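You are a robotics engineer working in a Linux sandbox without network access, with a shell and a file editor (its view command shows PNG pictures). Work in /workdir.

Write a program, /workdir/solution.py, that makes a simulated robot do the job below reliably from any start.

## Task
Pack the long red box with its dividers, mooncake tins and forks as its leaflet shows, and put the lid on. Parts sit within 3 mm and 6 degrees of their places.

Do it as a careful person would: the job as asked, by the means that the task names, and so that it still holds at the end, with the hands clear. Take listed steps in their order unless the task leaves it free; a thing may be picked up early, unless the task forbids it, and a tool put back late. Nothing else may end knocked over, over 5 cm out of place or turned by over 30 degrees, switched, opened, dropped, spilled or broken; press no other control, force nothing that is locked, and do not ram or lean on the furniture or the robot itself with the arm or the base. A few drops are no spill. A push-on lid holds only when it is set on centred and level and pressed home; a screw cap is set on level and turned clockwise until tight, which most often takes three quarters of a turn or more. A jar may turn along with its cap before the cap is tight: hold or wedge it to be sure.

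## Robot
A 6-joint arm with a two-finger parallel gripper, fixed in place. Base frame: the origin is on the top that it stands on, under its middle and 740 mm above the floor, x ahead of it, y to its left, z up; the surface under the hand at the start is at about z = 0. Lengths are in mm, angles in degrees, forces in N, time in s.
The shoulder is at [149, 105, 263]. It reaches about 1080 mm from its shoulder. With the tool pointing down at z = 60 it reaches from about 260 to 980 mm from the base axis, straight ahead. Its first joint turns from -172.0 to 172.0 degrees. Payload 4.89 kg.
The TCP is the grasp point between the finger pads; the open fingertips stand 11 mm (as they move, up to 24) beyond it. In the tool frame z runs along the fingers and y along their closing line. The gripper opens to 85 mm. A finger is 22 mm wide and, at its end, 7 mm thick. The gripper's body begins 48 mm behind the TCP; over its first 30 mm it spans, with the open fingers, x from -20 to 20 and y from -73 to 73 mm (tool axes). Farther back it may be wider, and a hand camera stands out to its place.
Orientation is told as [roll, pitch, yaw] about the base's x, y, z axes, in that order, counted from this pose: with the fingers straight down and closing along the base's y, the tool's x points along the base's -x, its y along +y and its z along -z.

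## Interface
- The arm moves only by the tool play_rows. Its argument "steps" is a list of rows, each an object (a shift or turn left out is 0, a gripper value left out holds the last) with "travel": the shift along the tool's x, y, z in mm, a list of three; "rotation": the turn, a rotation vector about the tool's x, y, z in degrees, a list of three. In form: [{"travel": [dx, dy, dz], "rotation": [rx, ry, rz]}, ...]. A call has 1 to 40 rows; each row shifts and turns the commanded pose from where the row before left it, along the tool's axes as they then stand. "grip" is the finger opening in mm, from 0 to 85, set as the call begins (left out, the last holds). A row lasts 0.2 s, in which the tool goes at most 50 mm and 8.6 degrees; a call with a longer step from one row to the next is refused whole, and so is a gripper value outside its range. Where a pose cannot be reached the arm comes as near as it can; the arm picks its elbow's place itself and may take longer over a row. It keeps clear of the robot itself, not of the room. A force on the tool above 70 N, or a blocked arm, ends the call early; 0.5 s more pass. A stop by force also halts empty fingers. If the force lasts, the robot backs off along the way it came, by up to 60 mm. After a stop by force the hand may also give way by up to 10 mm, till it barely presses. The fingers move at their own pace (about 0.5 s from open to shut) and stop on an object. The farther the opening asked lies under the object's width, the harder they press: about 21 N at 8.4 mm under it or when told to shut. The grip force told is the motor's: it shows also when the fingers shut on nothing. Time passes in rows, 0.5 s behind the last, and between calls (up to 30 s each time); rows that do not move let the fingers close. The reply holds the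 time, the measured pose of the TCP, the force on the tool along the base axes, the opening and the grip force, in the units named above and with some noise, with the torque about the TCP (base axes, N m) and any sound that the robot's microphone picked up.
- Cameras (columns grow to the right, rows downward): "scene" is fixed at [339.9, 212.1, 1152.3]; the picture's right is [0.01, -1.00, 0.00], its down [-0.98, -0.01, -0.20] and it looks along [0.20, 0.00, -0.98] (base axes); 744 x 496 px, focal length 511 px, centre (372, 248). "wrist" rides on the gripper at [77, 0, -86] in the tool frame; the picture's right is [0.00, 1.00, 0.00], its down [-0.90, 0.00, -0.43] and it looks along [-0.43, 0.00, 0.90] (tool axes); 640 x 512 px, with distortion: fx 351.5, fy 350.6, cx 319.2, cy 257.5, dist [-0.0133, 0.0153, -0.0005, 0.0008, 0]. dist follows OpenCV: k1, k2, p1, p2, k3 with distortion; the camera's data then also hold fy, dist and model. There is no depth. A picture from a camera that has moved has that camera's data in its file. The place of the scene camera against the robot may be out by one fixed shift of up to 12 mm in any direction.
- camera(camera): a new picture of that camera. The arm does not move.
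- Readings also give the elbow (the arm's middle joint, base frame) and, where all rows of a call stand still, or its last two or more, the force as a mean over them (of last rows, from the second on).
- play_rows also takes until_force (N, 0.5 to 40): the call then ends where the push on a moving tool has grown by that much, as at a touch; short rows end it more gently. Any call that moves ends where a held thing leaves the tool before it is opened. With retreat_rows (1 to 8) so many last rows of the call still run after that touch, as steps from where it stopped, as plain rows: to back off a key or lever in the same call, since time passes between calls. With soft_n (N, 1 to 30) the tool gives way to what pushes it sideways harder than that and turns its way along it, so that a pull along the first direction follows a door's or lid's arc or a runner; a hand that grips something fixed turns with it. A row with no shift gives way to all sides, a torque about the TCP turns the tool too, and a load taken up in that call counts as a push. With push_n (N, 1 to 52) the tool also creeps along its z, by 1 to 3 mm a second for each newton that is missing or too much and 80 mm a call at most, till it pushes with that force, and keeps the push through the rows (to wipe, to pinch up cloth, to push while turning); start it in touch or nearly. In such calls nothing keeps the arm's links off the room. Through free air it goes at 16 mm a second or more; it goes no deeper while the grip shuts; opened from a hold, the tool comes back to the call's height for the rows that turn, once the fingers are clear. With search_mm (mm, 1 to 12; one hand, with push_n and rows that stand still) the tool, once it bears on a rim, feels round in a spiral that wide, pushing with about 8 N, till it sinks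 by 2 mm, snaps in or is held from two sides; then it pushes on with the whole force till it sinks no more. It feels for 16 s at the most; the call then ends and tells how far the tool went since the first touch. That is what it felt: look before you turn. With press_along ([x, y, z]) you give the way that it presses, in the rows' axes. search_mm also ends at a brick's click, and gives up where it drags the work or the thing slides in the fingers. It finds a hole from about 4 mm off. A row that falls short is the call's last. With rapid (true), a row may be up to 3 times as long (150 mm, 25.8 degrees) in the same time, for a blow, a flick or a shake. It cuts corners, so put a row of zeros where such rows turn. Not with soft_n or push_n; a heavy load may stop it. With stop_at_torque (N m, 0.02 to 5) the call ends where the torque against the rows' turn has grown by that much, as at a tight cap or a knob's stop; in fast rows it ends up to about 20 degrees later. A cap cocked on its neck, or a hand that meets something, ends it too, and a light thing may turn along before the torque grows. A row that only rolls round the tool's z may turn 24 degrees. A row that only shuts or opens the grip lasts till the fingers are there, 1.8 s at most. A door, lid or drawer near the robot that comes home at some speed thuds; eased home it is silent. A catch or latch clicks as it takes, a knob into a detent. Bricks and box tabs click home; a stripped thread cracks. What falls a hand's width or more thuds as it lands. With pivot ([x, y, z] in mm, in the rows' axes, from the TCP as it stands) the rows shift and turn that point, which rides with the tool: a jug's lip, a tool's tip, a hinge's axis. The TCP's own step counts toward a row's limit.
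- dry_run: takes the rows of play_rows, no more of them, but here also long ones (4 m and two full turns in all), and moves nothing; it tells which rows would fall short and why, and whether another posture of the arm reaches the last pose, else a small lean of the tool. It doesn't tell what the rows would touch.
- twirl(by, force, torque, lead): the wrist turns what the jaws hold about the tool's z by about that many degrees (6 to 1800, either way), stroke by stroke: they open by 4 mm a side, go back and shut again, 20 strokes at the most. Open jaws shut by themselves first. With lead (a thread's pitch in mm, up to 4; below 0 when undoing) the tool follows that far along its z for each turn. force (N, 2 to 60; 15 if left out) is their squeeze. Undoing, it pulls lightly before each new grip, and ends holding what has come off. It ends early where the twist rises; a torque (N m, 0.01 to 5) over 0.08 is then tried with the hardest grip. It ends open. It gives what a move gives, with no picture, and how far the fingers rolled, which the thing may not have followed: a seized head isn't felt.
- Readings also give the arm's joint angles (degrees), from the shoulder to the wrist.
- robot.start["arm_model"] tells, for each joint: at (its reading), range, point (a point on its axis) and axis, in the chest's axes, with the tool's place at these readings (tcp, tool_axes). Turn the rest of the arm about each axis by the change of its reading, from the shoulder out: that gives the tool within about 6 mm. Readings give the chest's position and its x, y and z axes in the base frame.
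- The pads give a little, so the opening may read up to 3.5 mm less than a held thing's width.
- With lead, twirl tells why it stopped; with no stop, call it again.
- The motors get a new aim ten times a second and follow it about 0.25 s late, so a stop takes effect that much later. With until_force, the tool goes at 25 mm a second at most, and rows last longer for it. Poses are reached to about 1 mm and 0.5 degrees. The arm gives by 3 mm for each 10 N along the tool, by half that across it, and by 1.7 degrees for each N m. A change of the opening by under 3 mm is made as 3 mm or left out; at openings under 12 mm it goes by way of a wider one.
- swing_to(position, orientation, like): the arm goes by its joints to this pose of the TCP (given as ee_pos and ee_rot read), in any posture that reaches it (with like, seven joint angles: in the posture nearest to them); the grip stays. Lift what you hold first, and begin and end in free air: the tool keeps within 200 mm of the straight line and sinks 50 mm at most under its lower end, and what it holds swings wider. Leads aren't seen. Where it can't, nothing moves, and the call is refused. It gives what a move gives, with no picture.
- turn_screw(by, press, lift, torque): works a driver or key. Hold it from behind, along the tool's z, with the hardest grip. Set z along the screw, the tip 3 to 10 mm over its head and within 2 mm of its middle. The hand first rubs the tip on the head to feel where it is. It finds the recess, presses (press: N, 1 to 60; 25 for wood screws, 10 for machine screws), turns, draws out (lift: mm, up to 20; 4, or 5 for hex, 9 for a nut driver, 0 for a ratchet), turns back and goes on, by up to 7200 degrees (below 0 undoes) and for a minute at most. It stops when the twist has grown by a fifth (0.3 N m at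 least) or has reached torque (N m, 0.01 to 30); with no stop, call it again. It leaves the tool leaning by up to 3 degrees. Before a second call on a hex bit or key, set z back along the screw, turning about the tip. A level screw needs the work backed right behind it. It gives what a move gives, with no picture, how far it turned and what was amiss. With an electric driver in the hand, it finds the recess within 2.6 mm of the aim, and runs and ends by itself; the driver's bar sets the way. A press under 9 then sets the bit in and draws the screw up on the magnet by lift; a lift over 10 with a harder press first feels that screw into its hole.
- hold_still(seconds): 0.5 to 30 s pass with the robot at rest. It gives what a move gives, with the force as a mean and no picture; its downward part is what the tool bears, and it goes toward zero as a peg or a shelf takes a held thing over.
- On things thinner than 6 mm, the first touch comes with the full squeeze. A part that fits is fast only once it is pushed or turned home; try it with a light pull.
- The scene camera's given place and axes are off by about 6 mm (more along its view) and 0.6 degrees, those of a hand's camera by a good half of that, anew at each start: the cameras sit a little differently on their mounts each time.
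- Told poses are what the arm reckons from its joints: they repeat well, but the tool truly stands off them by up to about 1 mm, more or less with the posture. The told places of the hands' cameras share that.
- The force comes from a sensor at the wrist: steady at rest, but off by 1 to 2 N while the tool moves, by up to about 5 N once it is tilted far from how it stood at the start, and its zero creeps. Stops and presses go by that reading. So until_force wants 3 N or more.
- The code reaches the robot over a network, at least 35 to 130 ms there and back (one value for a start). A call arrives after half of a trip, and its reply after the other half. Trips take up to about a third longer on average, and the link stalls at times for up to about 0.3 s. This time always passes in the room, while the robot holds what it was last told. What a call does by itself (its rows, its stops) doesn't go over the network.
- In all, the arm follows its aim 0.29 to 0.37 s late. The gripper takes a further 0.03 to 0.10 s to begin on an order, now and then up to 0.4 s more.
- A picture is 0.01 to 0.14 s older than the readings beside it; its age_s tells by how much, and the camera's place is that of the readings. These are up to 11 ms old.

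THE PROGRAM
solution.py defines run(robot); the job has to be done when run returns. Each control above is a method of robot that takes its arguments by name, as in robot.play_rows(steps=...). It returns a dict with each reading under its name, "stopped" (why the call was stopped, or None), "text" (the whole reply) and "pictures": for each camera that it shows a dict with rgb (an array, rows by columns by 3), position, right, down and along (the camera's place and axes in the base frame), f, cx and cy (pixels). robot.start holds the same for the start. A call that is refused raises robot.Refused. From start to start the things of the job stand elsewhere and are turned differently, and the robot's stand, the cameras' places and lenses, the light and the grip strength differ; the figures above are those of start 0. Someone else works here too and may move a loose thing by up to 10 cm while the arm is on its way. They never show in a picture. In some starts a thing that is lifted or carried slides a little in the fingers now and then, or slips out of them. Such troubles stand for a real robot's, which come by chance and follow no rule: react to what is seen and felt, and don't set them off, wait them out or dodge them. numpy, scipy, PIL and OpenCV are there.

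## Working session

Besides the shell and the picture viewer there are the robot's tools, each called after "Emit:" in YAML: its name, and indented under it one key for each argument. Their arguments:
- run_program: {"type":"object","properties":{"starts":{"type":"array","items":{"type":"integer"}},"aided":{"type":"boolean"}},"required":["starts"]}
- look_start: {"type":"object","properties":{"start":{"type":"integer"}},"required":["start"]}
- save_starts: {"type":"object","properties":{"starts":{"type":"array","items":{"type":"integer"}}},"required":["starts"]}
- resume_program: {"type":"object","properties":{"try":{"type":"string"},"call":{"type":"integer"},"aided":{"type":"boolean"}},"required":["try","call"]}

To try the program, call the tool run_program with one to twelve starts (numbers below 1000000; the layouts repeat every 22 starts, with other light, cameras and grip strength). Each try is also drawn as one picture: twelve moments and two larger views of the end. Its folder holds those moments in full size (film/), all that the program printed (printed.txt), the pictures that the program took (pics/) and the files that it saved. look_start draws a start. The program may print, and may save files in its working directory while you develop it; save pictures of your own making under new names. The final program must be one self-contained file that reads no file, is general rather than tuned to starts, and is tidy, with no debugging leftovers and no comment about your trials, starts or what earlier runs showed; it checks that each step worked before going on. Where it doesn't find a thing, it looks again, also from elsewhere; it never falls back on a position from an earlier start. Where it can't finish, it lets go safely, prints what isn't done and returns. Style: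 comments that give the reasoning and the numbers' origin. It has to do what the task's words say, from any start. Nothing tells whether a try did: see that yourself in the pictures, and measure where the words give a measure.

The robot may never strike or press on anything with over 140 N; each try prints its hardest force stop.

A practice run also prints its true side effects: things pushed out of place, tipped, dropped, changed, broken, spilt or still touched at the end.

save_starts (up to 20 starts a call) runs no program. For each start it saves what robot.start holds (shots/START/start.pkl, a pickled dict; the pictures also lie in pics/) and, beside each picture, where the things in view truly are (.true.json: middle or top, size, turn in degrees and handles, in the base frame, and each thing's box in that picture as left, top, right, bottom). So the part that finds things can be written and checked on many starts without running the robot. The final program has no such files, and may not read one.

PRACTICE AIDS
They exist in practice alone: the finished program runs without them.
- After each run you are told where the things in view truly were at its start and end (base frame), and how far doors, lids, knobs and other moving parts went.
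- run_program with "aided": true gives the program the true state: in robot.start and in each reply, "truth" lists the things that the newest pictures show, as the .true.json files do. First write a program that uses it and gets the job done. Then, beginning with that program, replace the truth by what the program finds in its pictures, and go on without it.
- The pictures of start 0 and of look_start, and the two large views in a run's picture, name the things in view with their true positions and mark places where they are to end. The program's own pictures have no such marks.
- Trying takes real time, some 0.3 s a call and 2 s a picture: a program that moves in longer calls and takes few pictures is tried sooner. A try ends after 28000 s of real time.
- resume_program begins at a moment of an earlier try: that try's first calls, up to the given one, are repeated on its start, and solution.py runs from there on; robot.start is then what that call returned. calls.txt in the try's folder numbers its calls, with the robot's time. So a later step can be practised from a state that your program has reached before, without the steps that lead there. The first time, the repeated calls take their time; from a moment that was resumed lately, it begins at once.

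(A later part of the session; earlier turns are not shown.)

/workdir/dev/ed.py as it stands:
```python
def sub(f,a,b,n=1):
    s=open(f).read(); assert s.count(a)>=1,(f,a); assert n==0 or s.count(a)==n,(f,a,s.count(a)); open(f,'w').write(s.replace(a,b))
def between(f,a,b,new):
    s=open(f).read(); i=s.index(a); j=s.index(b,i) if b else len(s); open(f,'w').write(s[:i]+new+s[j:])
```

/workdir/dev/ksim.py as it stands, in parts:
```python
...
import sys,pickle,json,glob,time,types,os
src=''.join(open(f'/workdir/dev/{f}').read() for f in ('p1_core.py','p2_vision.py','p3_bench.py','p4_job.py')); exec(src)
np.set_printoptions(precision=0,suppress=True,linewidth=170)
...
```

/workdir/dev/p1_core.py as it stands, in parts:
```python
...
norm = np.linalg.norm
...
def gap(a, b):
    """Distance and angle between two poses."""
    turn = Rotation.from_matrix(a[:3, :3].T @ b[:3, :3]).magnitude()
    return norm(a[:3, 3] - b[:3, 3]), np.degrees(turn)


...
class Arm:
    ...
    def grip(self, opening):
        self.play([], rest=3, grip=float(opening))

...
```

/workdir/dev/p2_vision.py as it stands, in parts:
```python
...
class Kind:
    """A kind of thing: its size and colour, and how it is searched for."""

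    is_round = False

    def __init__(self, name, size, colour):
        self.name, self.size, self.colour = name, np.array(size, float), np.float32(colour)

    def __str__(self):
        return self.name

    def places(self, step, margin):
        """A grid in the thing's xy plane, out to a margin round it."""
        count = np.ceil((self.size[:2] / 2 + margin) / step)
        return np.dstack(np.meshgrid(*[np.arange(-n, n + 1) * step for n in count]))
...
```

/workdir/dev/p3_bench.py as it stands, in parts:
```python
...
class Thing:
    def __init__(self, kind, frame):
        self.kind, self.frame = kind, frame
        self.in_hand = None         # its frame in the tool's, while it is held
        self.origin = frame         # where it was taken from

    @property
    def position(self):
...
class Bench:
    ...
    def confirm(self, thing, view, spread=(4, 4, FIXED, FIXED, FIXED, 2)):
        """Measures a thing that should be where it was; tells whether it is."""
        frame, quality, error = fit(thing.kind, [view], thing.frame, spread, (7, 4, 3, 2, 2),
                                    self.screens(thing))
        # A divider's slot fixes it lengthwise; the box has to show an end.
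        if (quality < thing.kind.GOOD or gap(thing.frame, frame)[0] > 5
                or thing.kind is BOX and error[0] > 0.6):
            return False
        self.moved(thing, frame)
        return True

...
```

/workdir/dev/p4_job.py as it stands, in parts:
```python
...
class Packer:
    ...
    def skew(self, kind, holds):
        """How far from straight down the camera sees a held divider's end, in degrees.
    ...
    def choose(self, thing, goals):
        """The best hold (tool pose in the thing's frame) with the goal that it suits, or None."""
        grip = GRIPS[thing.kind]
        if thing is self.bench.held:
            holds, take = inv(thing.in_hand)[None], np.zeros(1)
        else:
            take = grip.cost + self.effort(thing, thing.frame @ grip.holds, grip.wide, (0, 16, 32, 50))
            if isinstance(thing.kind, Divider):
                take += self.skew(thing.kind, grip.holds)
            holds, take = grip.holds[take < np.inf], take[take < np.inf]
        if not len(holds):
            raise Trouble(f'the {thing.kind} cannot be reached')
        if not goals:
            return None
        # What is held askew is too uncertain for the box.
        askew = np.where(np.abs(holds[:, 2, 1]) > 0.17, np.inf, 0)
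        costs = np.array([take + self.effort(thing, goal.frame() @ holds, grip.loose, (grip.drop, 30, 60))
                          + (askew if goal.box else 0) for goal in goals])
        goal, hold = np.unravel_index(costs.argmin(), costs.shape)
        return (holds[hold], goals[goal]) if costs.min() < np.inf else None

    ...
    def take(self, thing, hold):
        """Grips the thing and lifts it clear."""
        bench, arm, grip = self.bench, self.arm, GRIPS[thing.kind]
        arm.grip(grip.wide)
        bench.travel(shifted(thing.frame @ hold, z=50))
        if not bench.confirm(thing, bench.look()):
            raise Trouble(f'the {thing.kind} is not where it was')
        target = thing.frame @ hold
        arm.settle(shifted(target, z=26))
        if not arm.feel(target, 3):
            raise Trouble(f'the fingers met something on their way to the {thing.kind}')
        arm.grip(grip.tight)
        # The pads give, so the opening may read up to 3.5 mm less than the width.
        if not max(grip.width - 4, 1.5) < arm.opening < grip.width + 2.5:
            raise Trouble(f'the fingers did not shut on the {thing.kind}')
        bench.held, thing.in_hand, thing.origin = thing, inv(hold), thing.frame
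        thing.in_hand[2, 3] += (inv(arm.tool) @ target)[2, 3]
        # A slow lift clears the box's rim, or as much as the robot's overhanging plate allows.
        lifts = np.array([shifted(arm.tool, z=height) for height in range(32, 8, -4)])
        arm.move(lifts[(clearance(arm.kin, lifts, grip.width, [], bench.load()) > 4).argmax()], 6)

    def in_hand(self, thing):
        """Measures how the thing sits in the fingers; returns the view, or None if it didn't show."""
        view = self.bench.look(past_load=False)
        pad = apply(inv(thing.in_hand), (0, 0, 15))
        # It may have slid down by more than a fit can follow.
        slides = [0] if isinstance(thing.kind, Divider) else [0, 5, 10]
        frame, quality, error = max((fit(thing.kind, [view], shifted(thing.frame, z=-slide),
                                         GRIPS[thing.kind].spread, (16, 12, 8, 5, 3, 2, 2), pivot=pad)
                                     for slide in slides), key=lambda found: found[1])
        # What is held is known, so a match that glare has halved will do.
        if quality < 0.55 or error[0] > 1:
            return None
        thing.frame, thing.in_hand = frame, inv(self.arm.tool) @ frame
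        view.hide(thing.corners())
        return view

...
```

View /tmp/m.png

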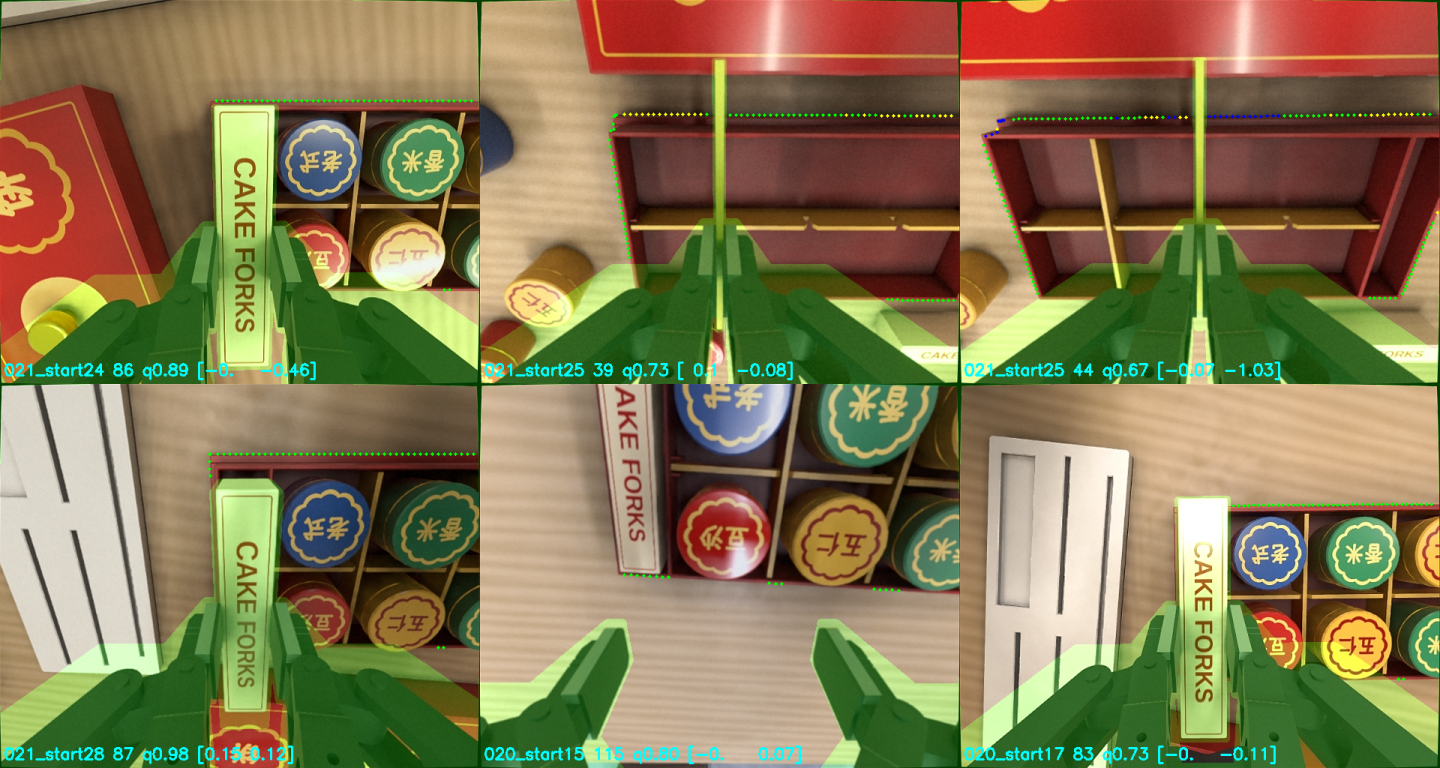

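```bash
cd /workdir/dev && python - <<'E'
from ed import *
sub('p2_vision.py','''    is_round = False

    def __init__(self, name, size, colour):''','''    is_round = False
    STILL_THERE = 0.55      # where a thing is expected, a match that glare has halved will do

    def __init__(self, name, size, colour):''')
sub('p3_bench.py',"if (quality < thing.kind.GOOD or gap(","if (quality < Kind.STILL_THERE or gap(")
sub('p3_bench.py',"""        self.origin = frame         # where it was taken from
""","""        self.origin = frame         # where it was taken from
        self.tried = []             # the holds that have been used on it
""")
f='p4_job.py'
sub(f,"""        # What is held is known, so a match that glare has halved will do.
        if quality < 0.55 or""","""        if quality < Kind.STILL_THERE or""")
sub(f,"""                take += self.skew(thing.kind, grip.holds)
""","""                take += self.skew(thing.kind, grip.holds)
            # Whatever spoilt an earlier try, glare or something in the way, may spare another hold.
            for hold in thing.tried:
                take += 8 * (norm((grip.holds - hold)[:, :3] * (1, 1, 1, 0.03), axis=(1, 2)) < 0.6)
""")
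sub(f,"""        arm.grip(grip.wide)
""","""        thing.tried.append(hold)
        arm.grip(grip.wide)
""")
E
./build.sh; python ksim.py 0 19 | cut -c1-200; sed -n 330,345p ../runs/021_start30/log.txt | cut -c1-130 | grep -v "camera\|fit"
```

```text
1871 ../solution.py
19 ok 30s pts 13369 rows 1520 ['short divider lean 20 off 17', 'gold tin lean 20 off 0', 'fork carton lean 21 off 12', 'regrip fork carton']
  >> gold tin: 0.9 mm and 0.5 degrees from its place
pack #431 t=799.4 cpu=79 lid mount [-1.2 -1.9  0.9 -0.1  0.4  0.4]
locate #431 t=799.4 cpu=79 lid at [ 484.1 -441.9    0. ] yaw 179.9
take #433 t=802.6 cpu=80 lid at [ 483.6 -440.2    0. ] yaw -180.0 hold [-0.  -0.  68.9] yaw 90 lean 0
  #443 play_rows t=823.0 pos=[483.9, -441.3, 99.9] open=14.8 F=[0.7, -0.3, 0.4] stopped=stopped in row 7: the held thing left the 
  TROUBLE in take: a move ended early: stopped in row 7: the held thing left the tool; the commanded pose is now the measured one
  >> Trying again: a move ended early: stopped in row 7: the held thing left the tool; the commanded pose is now the measured one
recover #443 t=823.0 cpu=80 open 14.8 at [ 483.9 -441.3   99.9]
locate #445 t=826.2 cpu=80 lid at [ 484.3 -441.8    0. ] yaw -180.0
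take #448 t=829.8 cpu=81 lid at [ 483.9 -441.2    0. ] yaw -179.9 hold [-0.  -0.  68.9] yaw 90 lean 0
```

Emit:
run_program:
  starts: [22,32,33,34,35,36,37,38,39,40]
  aided: true

```text
start 22: the program ran to its end; ended at 779 s after 445 calls; force stops 0; side effects: none; picture: runs/022_start22/film.png
truly, at the start (base frame, mm): long red box middle [456.0, 212.0, 17.0], turned -139.0 degrees; long gold divider middle [324.0, -121.0, 18.0], turned -36.0 degrees; short gold divider middle [243.0, -106.0, 18.0], turned -36.0 degrees; short gold divider middle [365.0, -193.0, 18.0], turned -36.0 degrees; short gold divider middle [345.0, -222.0, 18.0], turned -36.0 degrees; fork carton middle [355.0, -7.0, 19.0], turned -84.0 degrees; red mooncake tin middle [719.0, 235.0, 21.0], turned 99.0 degrees; red mooncake tin middle [758.0, 329.0, 21.0], turned 136.0 degrees; gold mooncake tin middle [555.0, 476.0, 21.0], turned 153.0 degrees; gold mooncake tin middle [742.0, 489.0, 21.0], turned -62.0 degrees; green mooncake tin middle [936.0, 322.0, 21.0], turned 33.0 degrees; green mooncake tin middle [822.0, 285.0, 21.0], turned 153.0 degrees; blue mooncake tin middle [804.0, 170.0, 21.0], turned 85.0 degrees; blue mooncake tin middle [1013.0, 226.0, 21.0], turned 84.0 degrees; long red lid middle [588.0, -30.0, 32.0], turned -142.0 degrees; gift set leaflet middle [758.0, -169.0, 133.0], turned -133.0 degrees
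truly, at the end (base frame, mm): long red box middle [454.0, 214.0, 17.0], turned -139.0 degrees; long red lid middle [454.0, 215.0, 44.0], turned -140.0 degrees; divider holder middle [300.0, -156.0, 7.0], turned -126.0 degrees
Trying again: a move ended early: stopped in row 9: the held thing left the tool; the commanded pose is now th
The box is packed and its lid is on.

start 32: the program ran to its end; ended at 865 s after 448 calls; force stops 0; side effects: none; picture: runs/022_start32/film.png
truly, at the start (base frame, mm): long red box middle [513.0, -159.0, 17.0], turned 107.0 degrees; long gold divider middle [295.0, -382.0, 18.0], turned -91.0 degrees; short gold divider middle [262.0, -306.0, 18.0], turned -91.0 degrees; short gold divider middle [259.0, -456.0, 18.0], turned -91.0 degrees; short gold divider middle [224.0, -456.0, 18.0], turned -91.0 degrees; fork carton middle [210.0, -143.0, 19.0], turned -150.0 degrees; red mooncake tin middle [835.0, -474.0, 21.0], turned -121.0 degrees; red mooncake tin middle [709.0, -416.0, 21.0], turned 39.0 degrees; gold mooncake tin middle [783.0, -231.0, 21.0], turned -95.0 degrees; gold mooncake tin middle [961.0, -548.0, 21.0], turned 131.0 degrees; green mooncake tin middle [709.0, -328.0, 21.0], turned -16.0 degrees; green mooncake tin middle [896.0, -247.0, 21.0], turned 165.0 degrees; blue mooncake tin middle [703.0, -126.0, 21.0], turned 136.0 degrees; blue mooncake tin middle [773.0, -609.0, 21.0], turned -70.0 degrees; long red lid middle [482.0, -421.0, 32.0], turned -178.0 degrees; gift set leaflet middle [481.0, -665.0, 133.0], turned -178.0 degrees
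truly, at the end (base frame, mm): long red lid middle [511.0, -157.0, 44.0], turned 107.0 degrees; divider holder middle [252.0, -381.0, 7.0], turned 179.0 degrees
Trying again: a guarded move ended: stopped in row 10: the held thing left the tool; the commanded pose is now
The box is packed and its lid is on.

start 33: the program ran to its end; ended at 872 s after 489 calls; force stops 0; side effects: none; picture: runs/022_start33/film.png
truly, at the start (base frame, mm): long red box middle [409.0, -143.0, 17.0], turned 90.0 degrees; long gold divider middle [230.0, -356.0, 18.0], turned -94.0 degrees; short gold divider middle [200.0, -279.0, 18.0], turned -94.0 degrees; short gold divider middle [189.0, -429.0, 18.0], turned -94.0 degrees; short gold divider middle [155.0, -426.0, 18.0], turned -94.0 degrees; fork carton middle [160.0, -276.0, 28.0], turned 176.0 degrees; red mooncake tin middle [849.0, -534.0, 21.0], turned 81.0 degrees; red mooncake tin middle [694.0, -163.0, 21.0], turned 13.0 degrees; gold mooncake tin middle [768.0, -407.0, 21.0], turned 52.0 degrees; gold mooncake tin middle [995.0, -445.0, 21.0], turned -125.0 degrees; green mooncake tin middle [591.0, -177.0, 21.0], turned 83.0 degrees; green mooncake tin middle [734.0, -278.0, 21.0], turned 83.0 degrees; blue mooncake tin middle [809.0, -110.0, 21.0], turned -13.0 degrees; blue mooncake tin middle [815.0, -282.0, 21.0], turned -129.0 degrees; long red lid middle [446.0, -426.0, 32.0], turned -179.0 degrees; gift set leaflet middle [398.0, -647.0, 133.0], turned 176.0 degrees
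truly, at the end (base frame, mm): long red lid middle [407.0, -143.0, 44.0], turned 90.0 degrees; divider holder middle [189.0, -354.0, 7.0], turned 176.0 degrees; lantern post middle [80.0, -270.0, 53.0], turned 180.0 degrees; lantern post middle [80.0, -340.0, 53.0], turned -180.0 degrees; lantern post middle [10.0, -270.0, 53.0], turned -180.0 degrees; lantern post middle [80.0, -410.0, 53.0], turned -180.0 degrees; post holder middle [45.0, -340.0, 10.0], turned -180.0 degrees
Trying again: a move ended early: stopped in row 4: the held thing left the tool; the commanded pose is now th
Trying again: the short divider caught on something
The box is packed and its lid is on.

start 34: the program ran to its end; ended at 265 s after 155 calls; force stops 0; side effects: none; picture: runs/022_start34/film.png
truly, at the start (base frame, mm): long red box middle [413.0, 120.0, 17.0], turned -125.0 degrees; long gold divider middle [319.0, -102.0, 18.0], turned -56.0 degrees; short gold divider middle [248.0, -60.0, 18.0], turned -56.0 degrees; short gold divider middle [333.0, -184.0, 18.0], turned -56.0 degrees; short gold divider middle [304.0, -203.0, 18.0], turned -56.0 degrees; fork carton middle [215.0, -82.0, 28.0], turned -146.0 degrees; red mooncake tin middle [914.0, 217.0, 21.0], turned 103.0 degrees; red mooncake tin middle [744.0, 390.0, 21.0], turned 5.0 degrees; gold mooncake tin middle [661.0, 229.0, 21.0], turned 99.0 degrees; gold mooncake tin middle [1010.0, 100.0, 21.0], turned 36.0 degrees; green mooncake tin middle [603.0, 318.0, 21.0], turned -9.0 degrees; green mooncake tin middle [919.0, 40.0, 21.0], turned 16.0 degrees; blue mooncake tin middle [843.0, 145.0, 21.0], turned 104.0 degrees; blue mooncake tin middle [727.0, 151.0, 21.0],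 turned 153.0 degrees; long red lid middle [578.0, -41.0, 32.0], turned -132.0 degrees
truly, at the end (base frame, mm): long red box middle [414.0, 120.0, 17.0], turned -125.0 degrees; long gold divider middle [422.0, 133.0, 19.0], turned 56.0 degrees; short gold divider middle [335.0, 22.0, 36.0], turned -48.0 degrees; short gold divider middle [333.0, -184.0, 18.0], turned -56.0 degrees; short gold divider middle [304.0, -203.0, 18.0], turned -56.0 degrees; fork carton middle [215.0, -82.0, 28.0], turned -146.0 degrees; red mooncake tin middle [914.0, 217.0, 21.0], turned 103.0 degrees; red mooncake tin middle [744.0, 390.0, 21.0], turned 5.0 degrees; gold mooncake tin middle [661.0, 229.0, 21.0], turned 99.0 degrees; gold mooncake tin middle [1010.0, 100.0, 21.0], turned 36.0 degrees; green mooncake tin middle [603.0, 318.0, 21.0], turned -9.0 degrees; green mooncake tin middle [919.0, 40.0, 21.0], turned 16.0 degrees; blue mooncake tin middle [843.0, 145.0, 21.0], turned 104.0 degrees; blue mooncake tin middle [727.0, 151.0, 21.0], turned 153.0 degrees; long red lid middle [578.0, -41.0, 32.0], turned -132.0 degrees; divider holder middle [284.0, -126.0, 7.0], turned -146.0 degrees
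Trying again: a move ended early: stopped in row 9: the held thing left the tool; the commanded pose is now th
Trying again: the short divider is not where it was
Trying again: the short divider is not where it was
Trying again: the short divider is not where it was
Trying again: the short divider is not where it was
Trying again: the short divider is not where it was
Trying again: the short divider is not where it was
Trying again: the short divider is not where it was
Not done: the short divider could not be put in its place. Still to pack: short divider, short divider, short

start 35: the program ran to its end; ended at 561 s after 274 calls; force stops 0; side effects: none; picture: runs/022_start35/film.png
truly, at the start (base frame, mm): long red box middle [476.0, -220.0, 17.0], turned -175.0 degrees; long gold divider middle [250.0, -327.0, 18.0], turned -84.0 degrees; short gold divider middle [207.0, -256.0, 18.0], turned -84.0 degrees; short gold divider middle [223.0, -406.0, 18.0], turned -84.0 degrees; short gold divider middle [188.0, -409.0, 18.0], turned -84.0 degrees; fork carton middle [167.0, -261.0, 28.0], turned -174.0 degrees; red mooncake tin middle [596.0, -79.0, 21.0], turned 71.0 degrees; red mooncake tin middle [680.0, -227.0, 21.0], turned -12.0 degrees; gold mooncake tin middle [826.0, -340.0, 21.0], turned 64.0 degrees; gold mooncake tin middle [1014.0, -374.0, 21.0], turned -55.0 degrees; green mooncake tin middle [679.0, -495.0, 21.0], turned -16.0 degrees; green mooncake tin middle [838.0, -244.0, 21.0], turned -82.0 degrees; blue mooncake tin middle [713.0, -396.0, 21.0], turned -76.0 degrees; blue mooncake tin middle [966.0, -477.0, 21.0], turned 116.0 degrees; long red lid middle [478.0, -451.0, 32.0], turned 179.0 degrees;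 gift set leaflet middle [438.0, -646.0, 133.0], turned 180.0 degrees
truly, at the end (base frame, mm): long red box middle [477.0, -223.0, 17.0], turned -175.0 degrees; long gold divider middle [493.0, -221.0, 19.0], turned 5.0 degrees; short gold divider middle [557.0, -215.0, 19.0], turned 96.0 degrees; short gold divider middle [494.0, -221.0, 19.0], turned 95.0 degrees; short gold divider middle [429.0, -226.0, 19.0], turned 96.0 degrees; red mooncake tin middle [767.0, -312.0, 21.0], turned 56.0 degrees; red mooncake tin middle [680.0, -227.0, 21.0], turned -12.0 degrees; gold mooncake tin middle [463.0, -256.0, 27.0], turned -174.0 degrees; gold mooncake tin middle [522.0, -186.0, 27.0], turned -175.0 degrees; green mooncake tin middle [679.0, -495.0, 21.0], turned -16.0 degrees; green mooncake tin middle [838.0, -244.0, 21.0], turned -82.0 degrees; blue mooncake tin middle [713.0, -396.0, 21.0], turned -76.0 degrees; blue mooncake tin middle [966.0, -477.0, 21.0], turned 116.0 degrees; long red lid middle [478.0, -451.0, 32.0], turned 179.0 degrees
Trying again: there is no clear way for the arm
Trying again: there is no clear way for the arm
Trying again: there is no clear way for the arm
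Trying again: there is no clear way for the arm
Trying again: there is no clear way for the arm
Trying again: there is no clear way for the arm
Trying again: there is no clear way for the arm
Trying again: there is no clear way for the arm
Not done: the red tin could not be put in its place. Still to pack: red tin, red tin, blue tin, blue tin, gree

start 36: the program ran to its end; ended at 772 s after 431 calls; force stops 0; side effects: none; picture: runs/022_start36/film.png
truly, at the start (base frame, mm): long red box middle [450.0, 269.0, 17.0], turned -174.0 degrees; long gold divider middle [373.0, -30.0, 18.0], turned -50.0 degrees; short gold divider middle [298.0, 6.0, 18.0], turned -50.0 degrees; short gold divider middle [394.0, -110.0, 18.0], turned -50.0 degrees; short gold divider middle [367.0, -132.0, 18.0], turned -50.0 degrees; fork carton middle [267.0, -20.0, 28.0], turned -140.0 degrees; red mooncake tin middle [779.0, 242.0, 21.0], turned 105.0 degrees; red mooncake tin middle [992.0, 284.0, 21.0], turned 28.0 degrees; gold mooncake tin middle [567.0, 476.0, 21.0], turned 93.0 degrees; gold mooncake tin middle [873.0, 377.0, 21.0], turned -43.0 degrees; green mooncake tin middle [928.0, 92.0, 21.0], turned 164.0 degrees; green mooncake tin middle [931.0, 223.0, 21.0], turned 72.0 degrees; blue mooncake tin middle [681.0, 412.0, 21.0], turned 78.0 degrees; blue mooncake tin middle [720.0, 318.0, 21.0], turned 84.0 degrees; long red lid middle [614.0, 49.0, 32.0], turned -142.0 degrees; divider holder middle [341.0, -56.0, 7.0], turned -140.0 degrees
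truly, at the end (base frame, mm): long red box middle [451.0, 271.0, 17.0], turned -173.0 degrees; long red lid middle [449.0, 272.0, 44.0], turned -173.0 degrees; divider holder middle [340.0, -57.0, 7.0], turned -140.0 degrees
The box is packed and its lid is on.

start 37: the program ran to its end; ended at 454 s after 243 calls; force stops 0; side effects: none; picture: runs/022_start37/film.png
truly, at the start (base frame, mm): long red box middle [478.0, -229.0, 17.0], turned -3.0 degrees; long gold divider middle [240.0, -328.0, 18.0], turned -98.0 degrees; short gold divider middle [216.0, -249.0, 18.0], turned -98.0 degrees; short gold divider middle [194.0, -397.0, 18.0], turned -98.0 degrees; short gold divider middle [160.0, -392.0, 18.0], turned -98.0 degrees; fork carton middle [176.0, -243.0, 28.0], turned 172.0 degrees; red mooncake tin middle [967.0, -408.0, 21.0], turned -56.0 degrees; red mooncake tin middle [632.0, -74.0, 21.0], turned -112.0 degrees; gold mooncake tin middle [725.0, -162.0, 21.0], turned 146.0 degrees; gold mooncake tin middle [1010.0, -311.0, 21.0], turned 145.0 degrees; green mooncake tin middle [679.0, -434.0, 21.0], turned 89.0 degrees; green mooncake tin middle [852.0, -171.0, 21.0], turned 8.0 degrees; blue mooncake tin middle [856.0, -250.0, 21.0], turned -85.0 degrees; blue mooncake tin middle [779.0, -564.0, 21.0], turned 132.0 degrees; long red lid middle [473.0, -411.0, 32.0], turned -177.0 degrees
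truly, at the end (base frame, mm): long red box middle [479.0, -229.0, 17.0], turned -3.0 degrees; short gold divider middle [399.0, -225.0, 19.0], turned -93.0 degrees; short gold divider middle [463.0, -228.0, 19.0], turned -93.0 degrees; short gold divider middle [527.0, -233.0, 19.0], turned -93.0 degrees; fork carton middle [176.0, -243.0, 28.0], turned 172.0 degrees; red mooncake tin middle [967.0, -408.0, 21.0], turned -56.0 degrees; red mooncake tin middle [632.0, -74.0, 21.0], turned -112.0 degrees; gold mooncake tin middle [1010.0, -311.0, 21.0], turned 145.0 degrees; green mooncake tin middle [679.0, -434.0, 21.0], turned 89.0 degrees; blue mooncake tin middle [856.0, -250.0, 21.0], turned -85.0 degrees; blue mooncake tin middle [779.0, -564.0, 21.0], turned 132.0 degrees; long red lid middle [473.0, -411.0, 32.0], turned -177.0 degrees
Trying again: the gold tin cannot be reached
Trying again: the gold tin cannot be reached
Trying again: the gold tin cannot be reached
Trying again: the gold tin cannot be reached
Trying again: the gold tin cannot be reached
Trying again: the gold tin cannot be reached
Trying again: the gold tin cannot be reached
Trying again: the gold tin cannot be reached
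Not done: the gold tin could not be put in its place. Still to pack: gold tin, red tin, red tin, blue tin, blu

start 38: the program ran to its end; ended at 973 s after 533 calls; force stops 0; side effects: none; picture: runs/022_start38/film.png
truly, at the start (base frame, mm): long red box middle [179.0, 498.0, 17.0], turned 68.0 degrees; long gold divider middle [329.0, 181.0, 18.0], turned -1.0 degrees; short gold divider middle [253.0, 147.0, 18.0], turned -1.0 degrees; short gold divider middle [403.0, 144.0, 18.0], turned -1.0 degrees; short gold divider middle [403.0, 109.0, 18.0], turned -1.0 degrees; fork carton middle [322.0, 48.0, 19.0], turned 95.0 degrees; red mooncake tin middle [364.0, 753.0, 21.0], turned -120.0 degrees; red mooncake tin middle [109.0, 726.0, 21.0], turned -178.0 degrees; gold mooncake tin middle [255.0, 843.0, 21.0], turned -31.0 degrees; gold mooncake tin middle [702.0, 804.0, 21.0], turned -114.0 degrees; green mooncake tin middle [451.0, 774.0, 21.0], turned 69.0 degrees; green mooncake tin middle [624.0, 779.0, 21.0], turned -84.0 degrees; blue mooncake tin middle [433.0, 623.0, 21.0], turned 130.0 degrees; blue mooncake tin middle [602.0, 631.0, 21.0], turned 154.0 degrees; long red lid middle [418.0, 401.0, 32.0], turned -92.0 degrees
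truly, at the end (base frame, mm): long red box middle [181.0, 498.0, 17.0], turned 68.0 degrees; long red lid middle [182.0, 497.0, 44.0], turned 68.0 degrees; divider holder middle [328.0, 139.0, 7.0], turned -91.0 degrees
Trying again: a move ended early: out of reach
Trying again: a move ended early: out of reach
Trying again: a move ended early: out of reach
Trying again: the short divider caught on something
Trying again: a move ended early: stopped in row 9: the held thing left the tool; the commanded pose is now th
Trying again: the fingers did not shut on the blue tin
Trying again: the lid caught on something
The box is packed and its lid is on.

start 39: the program ran to its end; ended at 814 s after 442 calls; force stops 0; side effects: none; picture: runs/022_start39/film.png
truly, at the start (base frame, mm): long red box middle [475.0, 154.0, 17.0], turned -125.0 degrees; long gold divider middle [377.0, -40.0, 18.0], turned -41.0 degrees; short gold divider middle [298.0, -17.0, 18.0], turned -41.0 degrees; short gold divider middle [411.0, -116.0, 18.0], turned -41.0 degrees; short gold divider middle [388.0, -142.0, 18.0], turned -41.0 degrees; fork carton middle [272.0, -47.0, 28.0], turned -131.0 degrees; red mooncake tin middle [815.0, 526.0, 21.0], turned -155.0 degrees; red mooncake tin middle [759.0, 399.0, 21.0], turned 98.0 degrees; gold mooncake tin middle [705.0, 289.0, 21.0], turned -73.0 degrees; gold mooncake tin middle [864.0, 442.0, 21.0], turned -48.0 degrees; green mooncake tin middle [866.0, 145.0, 21.0], turned -32.0 degrees; green mooncake tin middle [510.0, 399.0, 21.0], turned 74.0 degrees; blue mooncake tin middle [621.0, 535.0, 21.0], turned -12.0 degrees; blue mooncake tin middle [789.0, 198.0, 21.0], turned 119.0 degrees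; long red lid middle [625.0, -5.0, 32.0], turned -138.0 degrees
truly, at the end (base frame, mm): long red box middle [473.0, 157.0, 17.0], turned -125.0 degrees; long red lid middle [473.0, 158.0, 44.0], turned -125.0 degrees; divider holder middle [350.0, -72.0, 7.0], turned -131.0 degrees; gift set leaflet middle [717.0, -208.0, 133.0], turned -135.0 degrees
The box is packed and its lid is on.

start 40: the program ran to its end; ended at 769 s after 428 calls; force stops 0; side effects: none; picture: runs/022_start40/film.png
truly, at the start (base frame, mm): long red box middle [140.0, 404.0, 17.0], turned -14.0 degrees; long gold divider middle [359.0, 145.0, 18.0], turned 10.0 degrees; short gold divider middle [291.0, 98.0, 18.0], turned 10.0 degrees; short gold divider middle [439.0, 124.0, 18.0], turned 10.0 degrees; short gold divider middle [445.0, 90.0, 18.0], turned 10.0 degrees; fork carton middle [189.0, 264.0, 19.0], turned -93.0 degrees; red mooncake tin middle [324.0, 749.0, 21.0], turned 14.0 degrees; red mooncake tin middle [184.0, 622.0, 21.0], turned 27.0 degrees; gold mooncake tin middle [274.0, 840.0, 21.0], turned 144.0 degrees; gold mooncake tin middle [367.0, 598.0, 21.0], turned 159.0 degrees; green mooncake tin middle [493.0, 596.0, 21.0], turned -76.0 degrees; green mooncake tin middle [79.0, 744.0, 21.0], turned 24.0 degrees; blue mooncake tin middle [378.0, 864.0, 21.0], turned 150.0 degrees; blue mooncake tin middle [409.0, 749.0, 21.0], turned 35.0 degrees; long red lid middle [447.0, 375.0, 32.0], turned -90.0 degrees
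truly, at the end (base frame, mm): long red box middle [139.0, 403.0, 17.0], turned -14.0 degrees; long red lid middle [138.0, 402.0, 44.0], turned -14.0 degrees; divider holder middle [366.0, 104.0, 7.0], turned -80.0 degrees
The box is packed and its lid is on.
```

```bash
cd /workdir/dev; wc -l p*.py; ls ../runs | tail -15
```

```text
  440 p1_core.py
  608 p2_vision.py
  357 p3_bench.py
  395 p4_job.py
   71 p9_debug.py
 1871 total
021_start26
021_start28
021_start29
021_start30
021_start31
022_start22
022_start32
022_start33
022_start34
022_start35
022_start36
022_start37
022_start38
022_start39
022_start40
```

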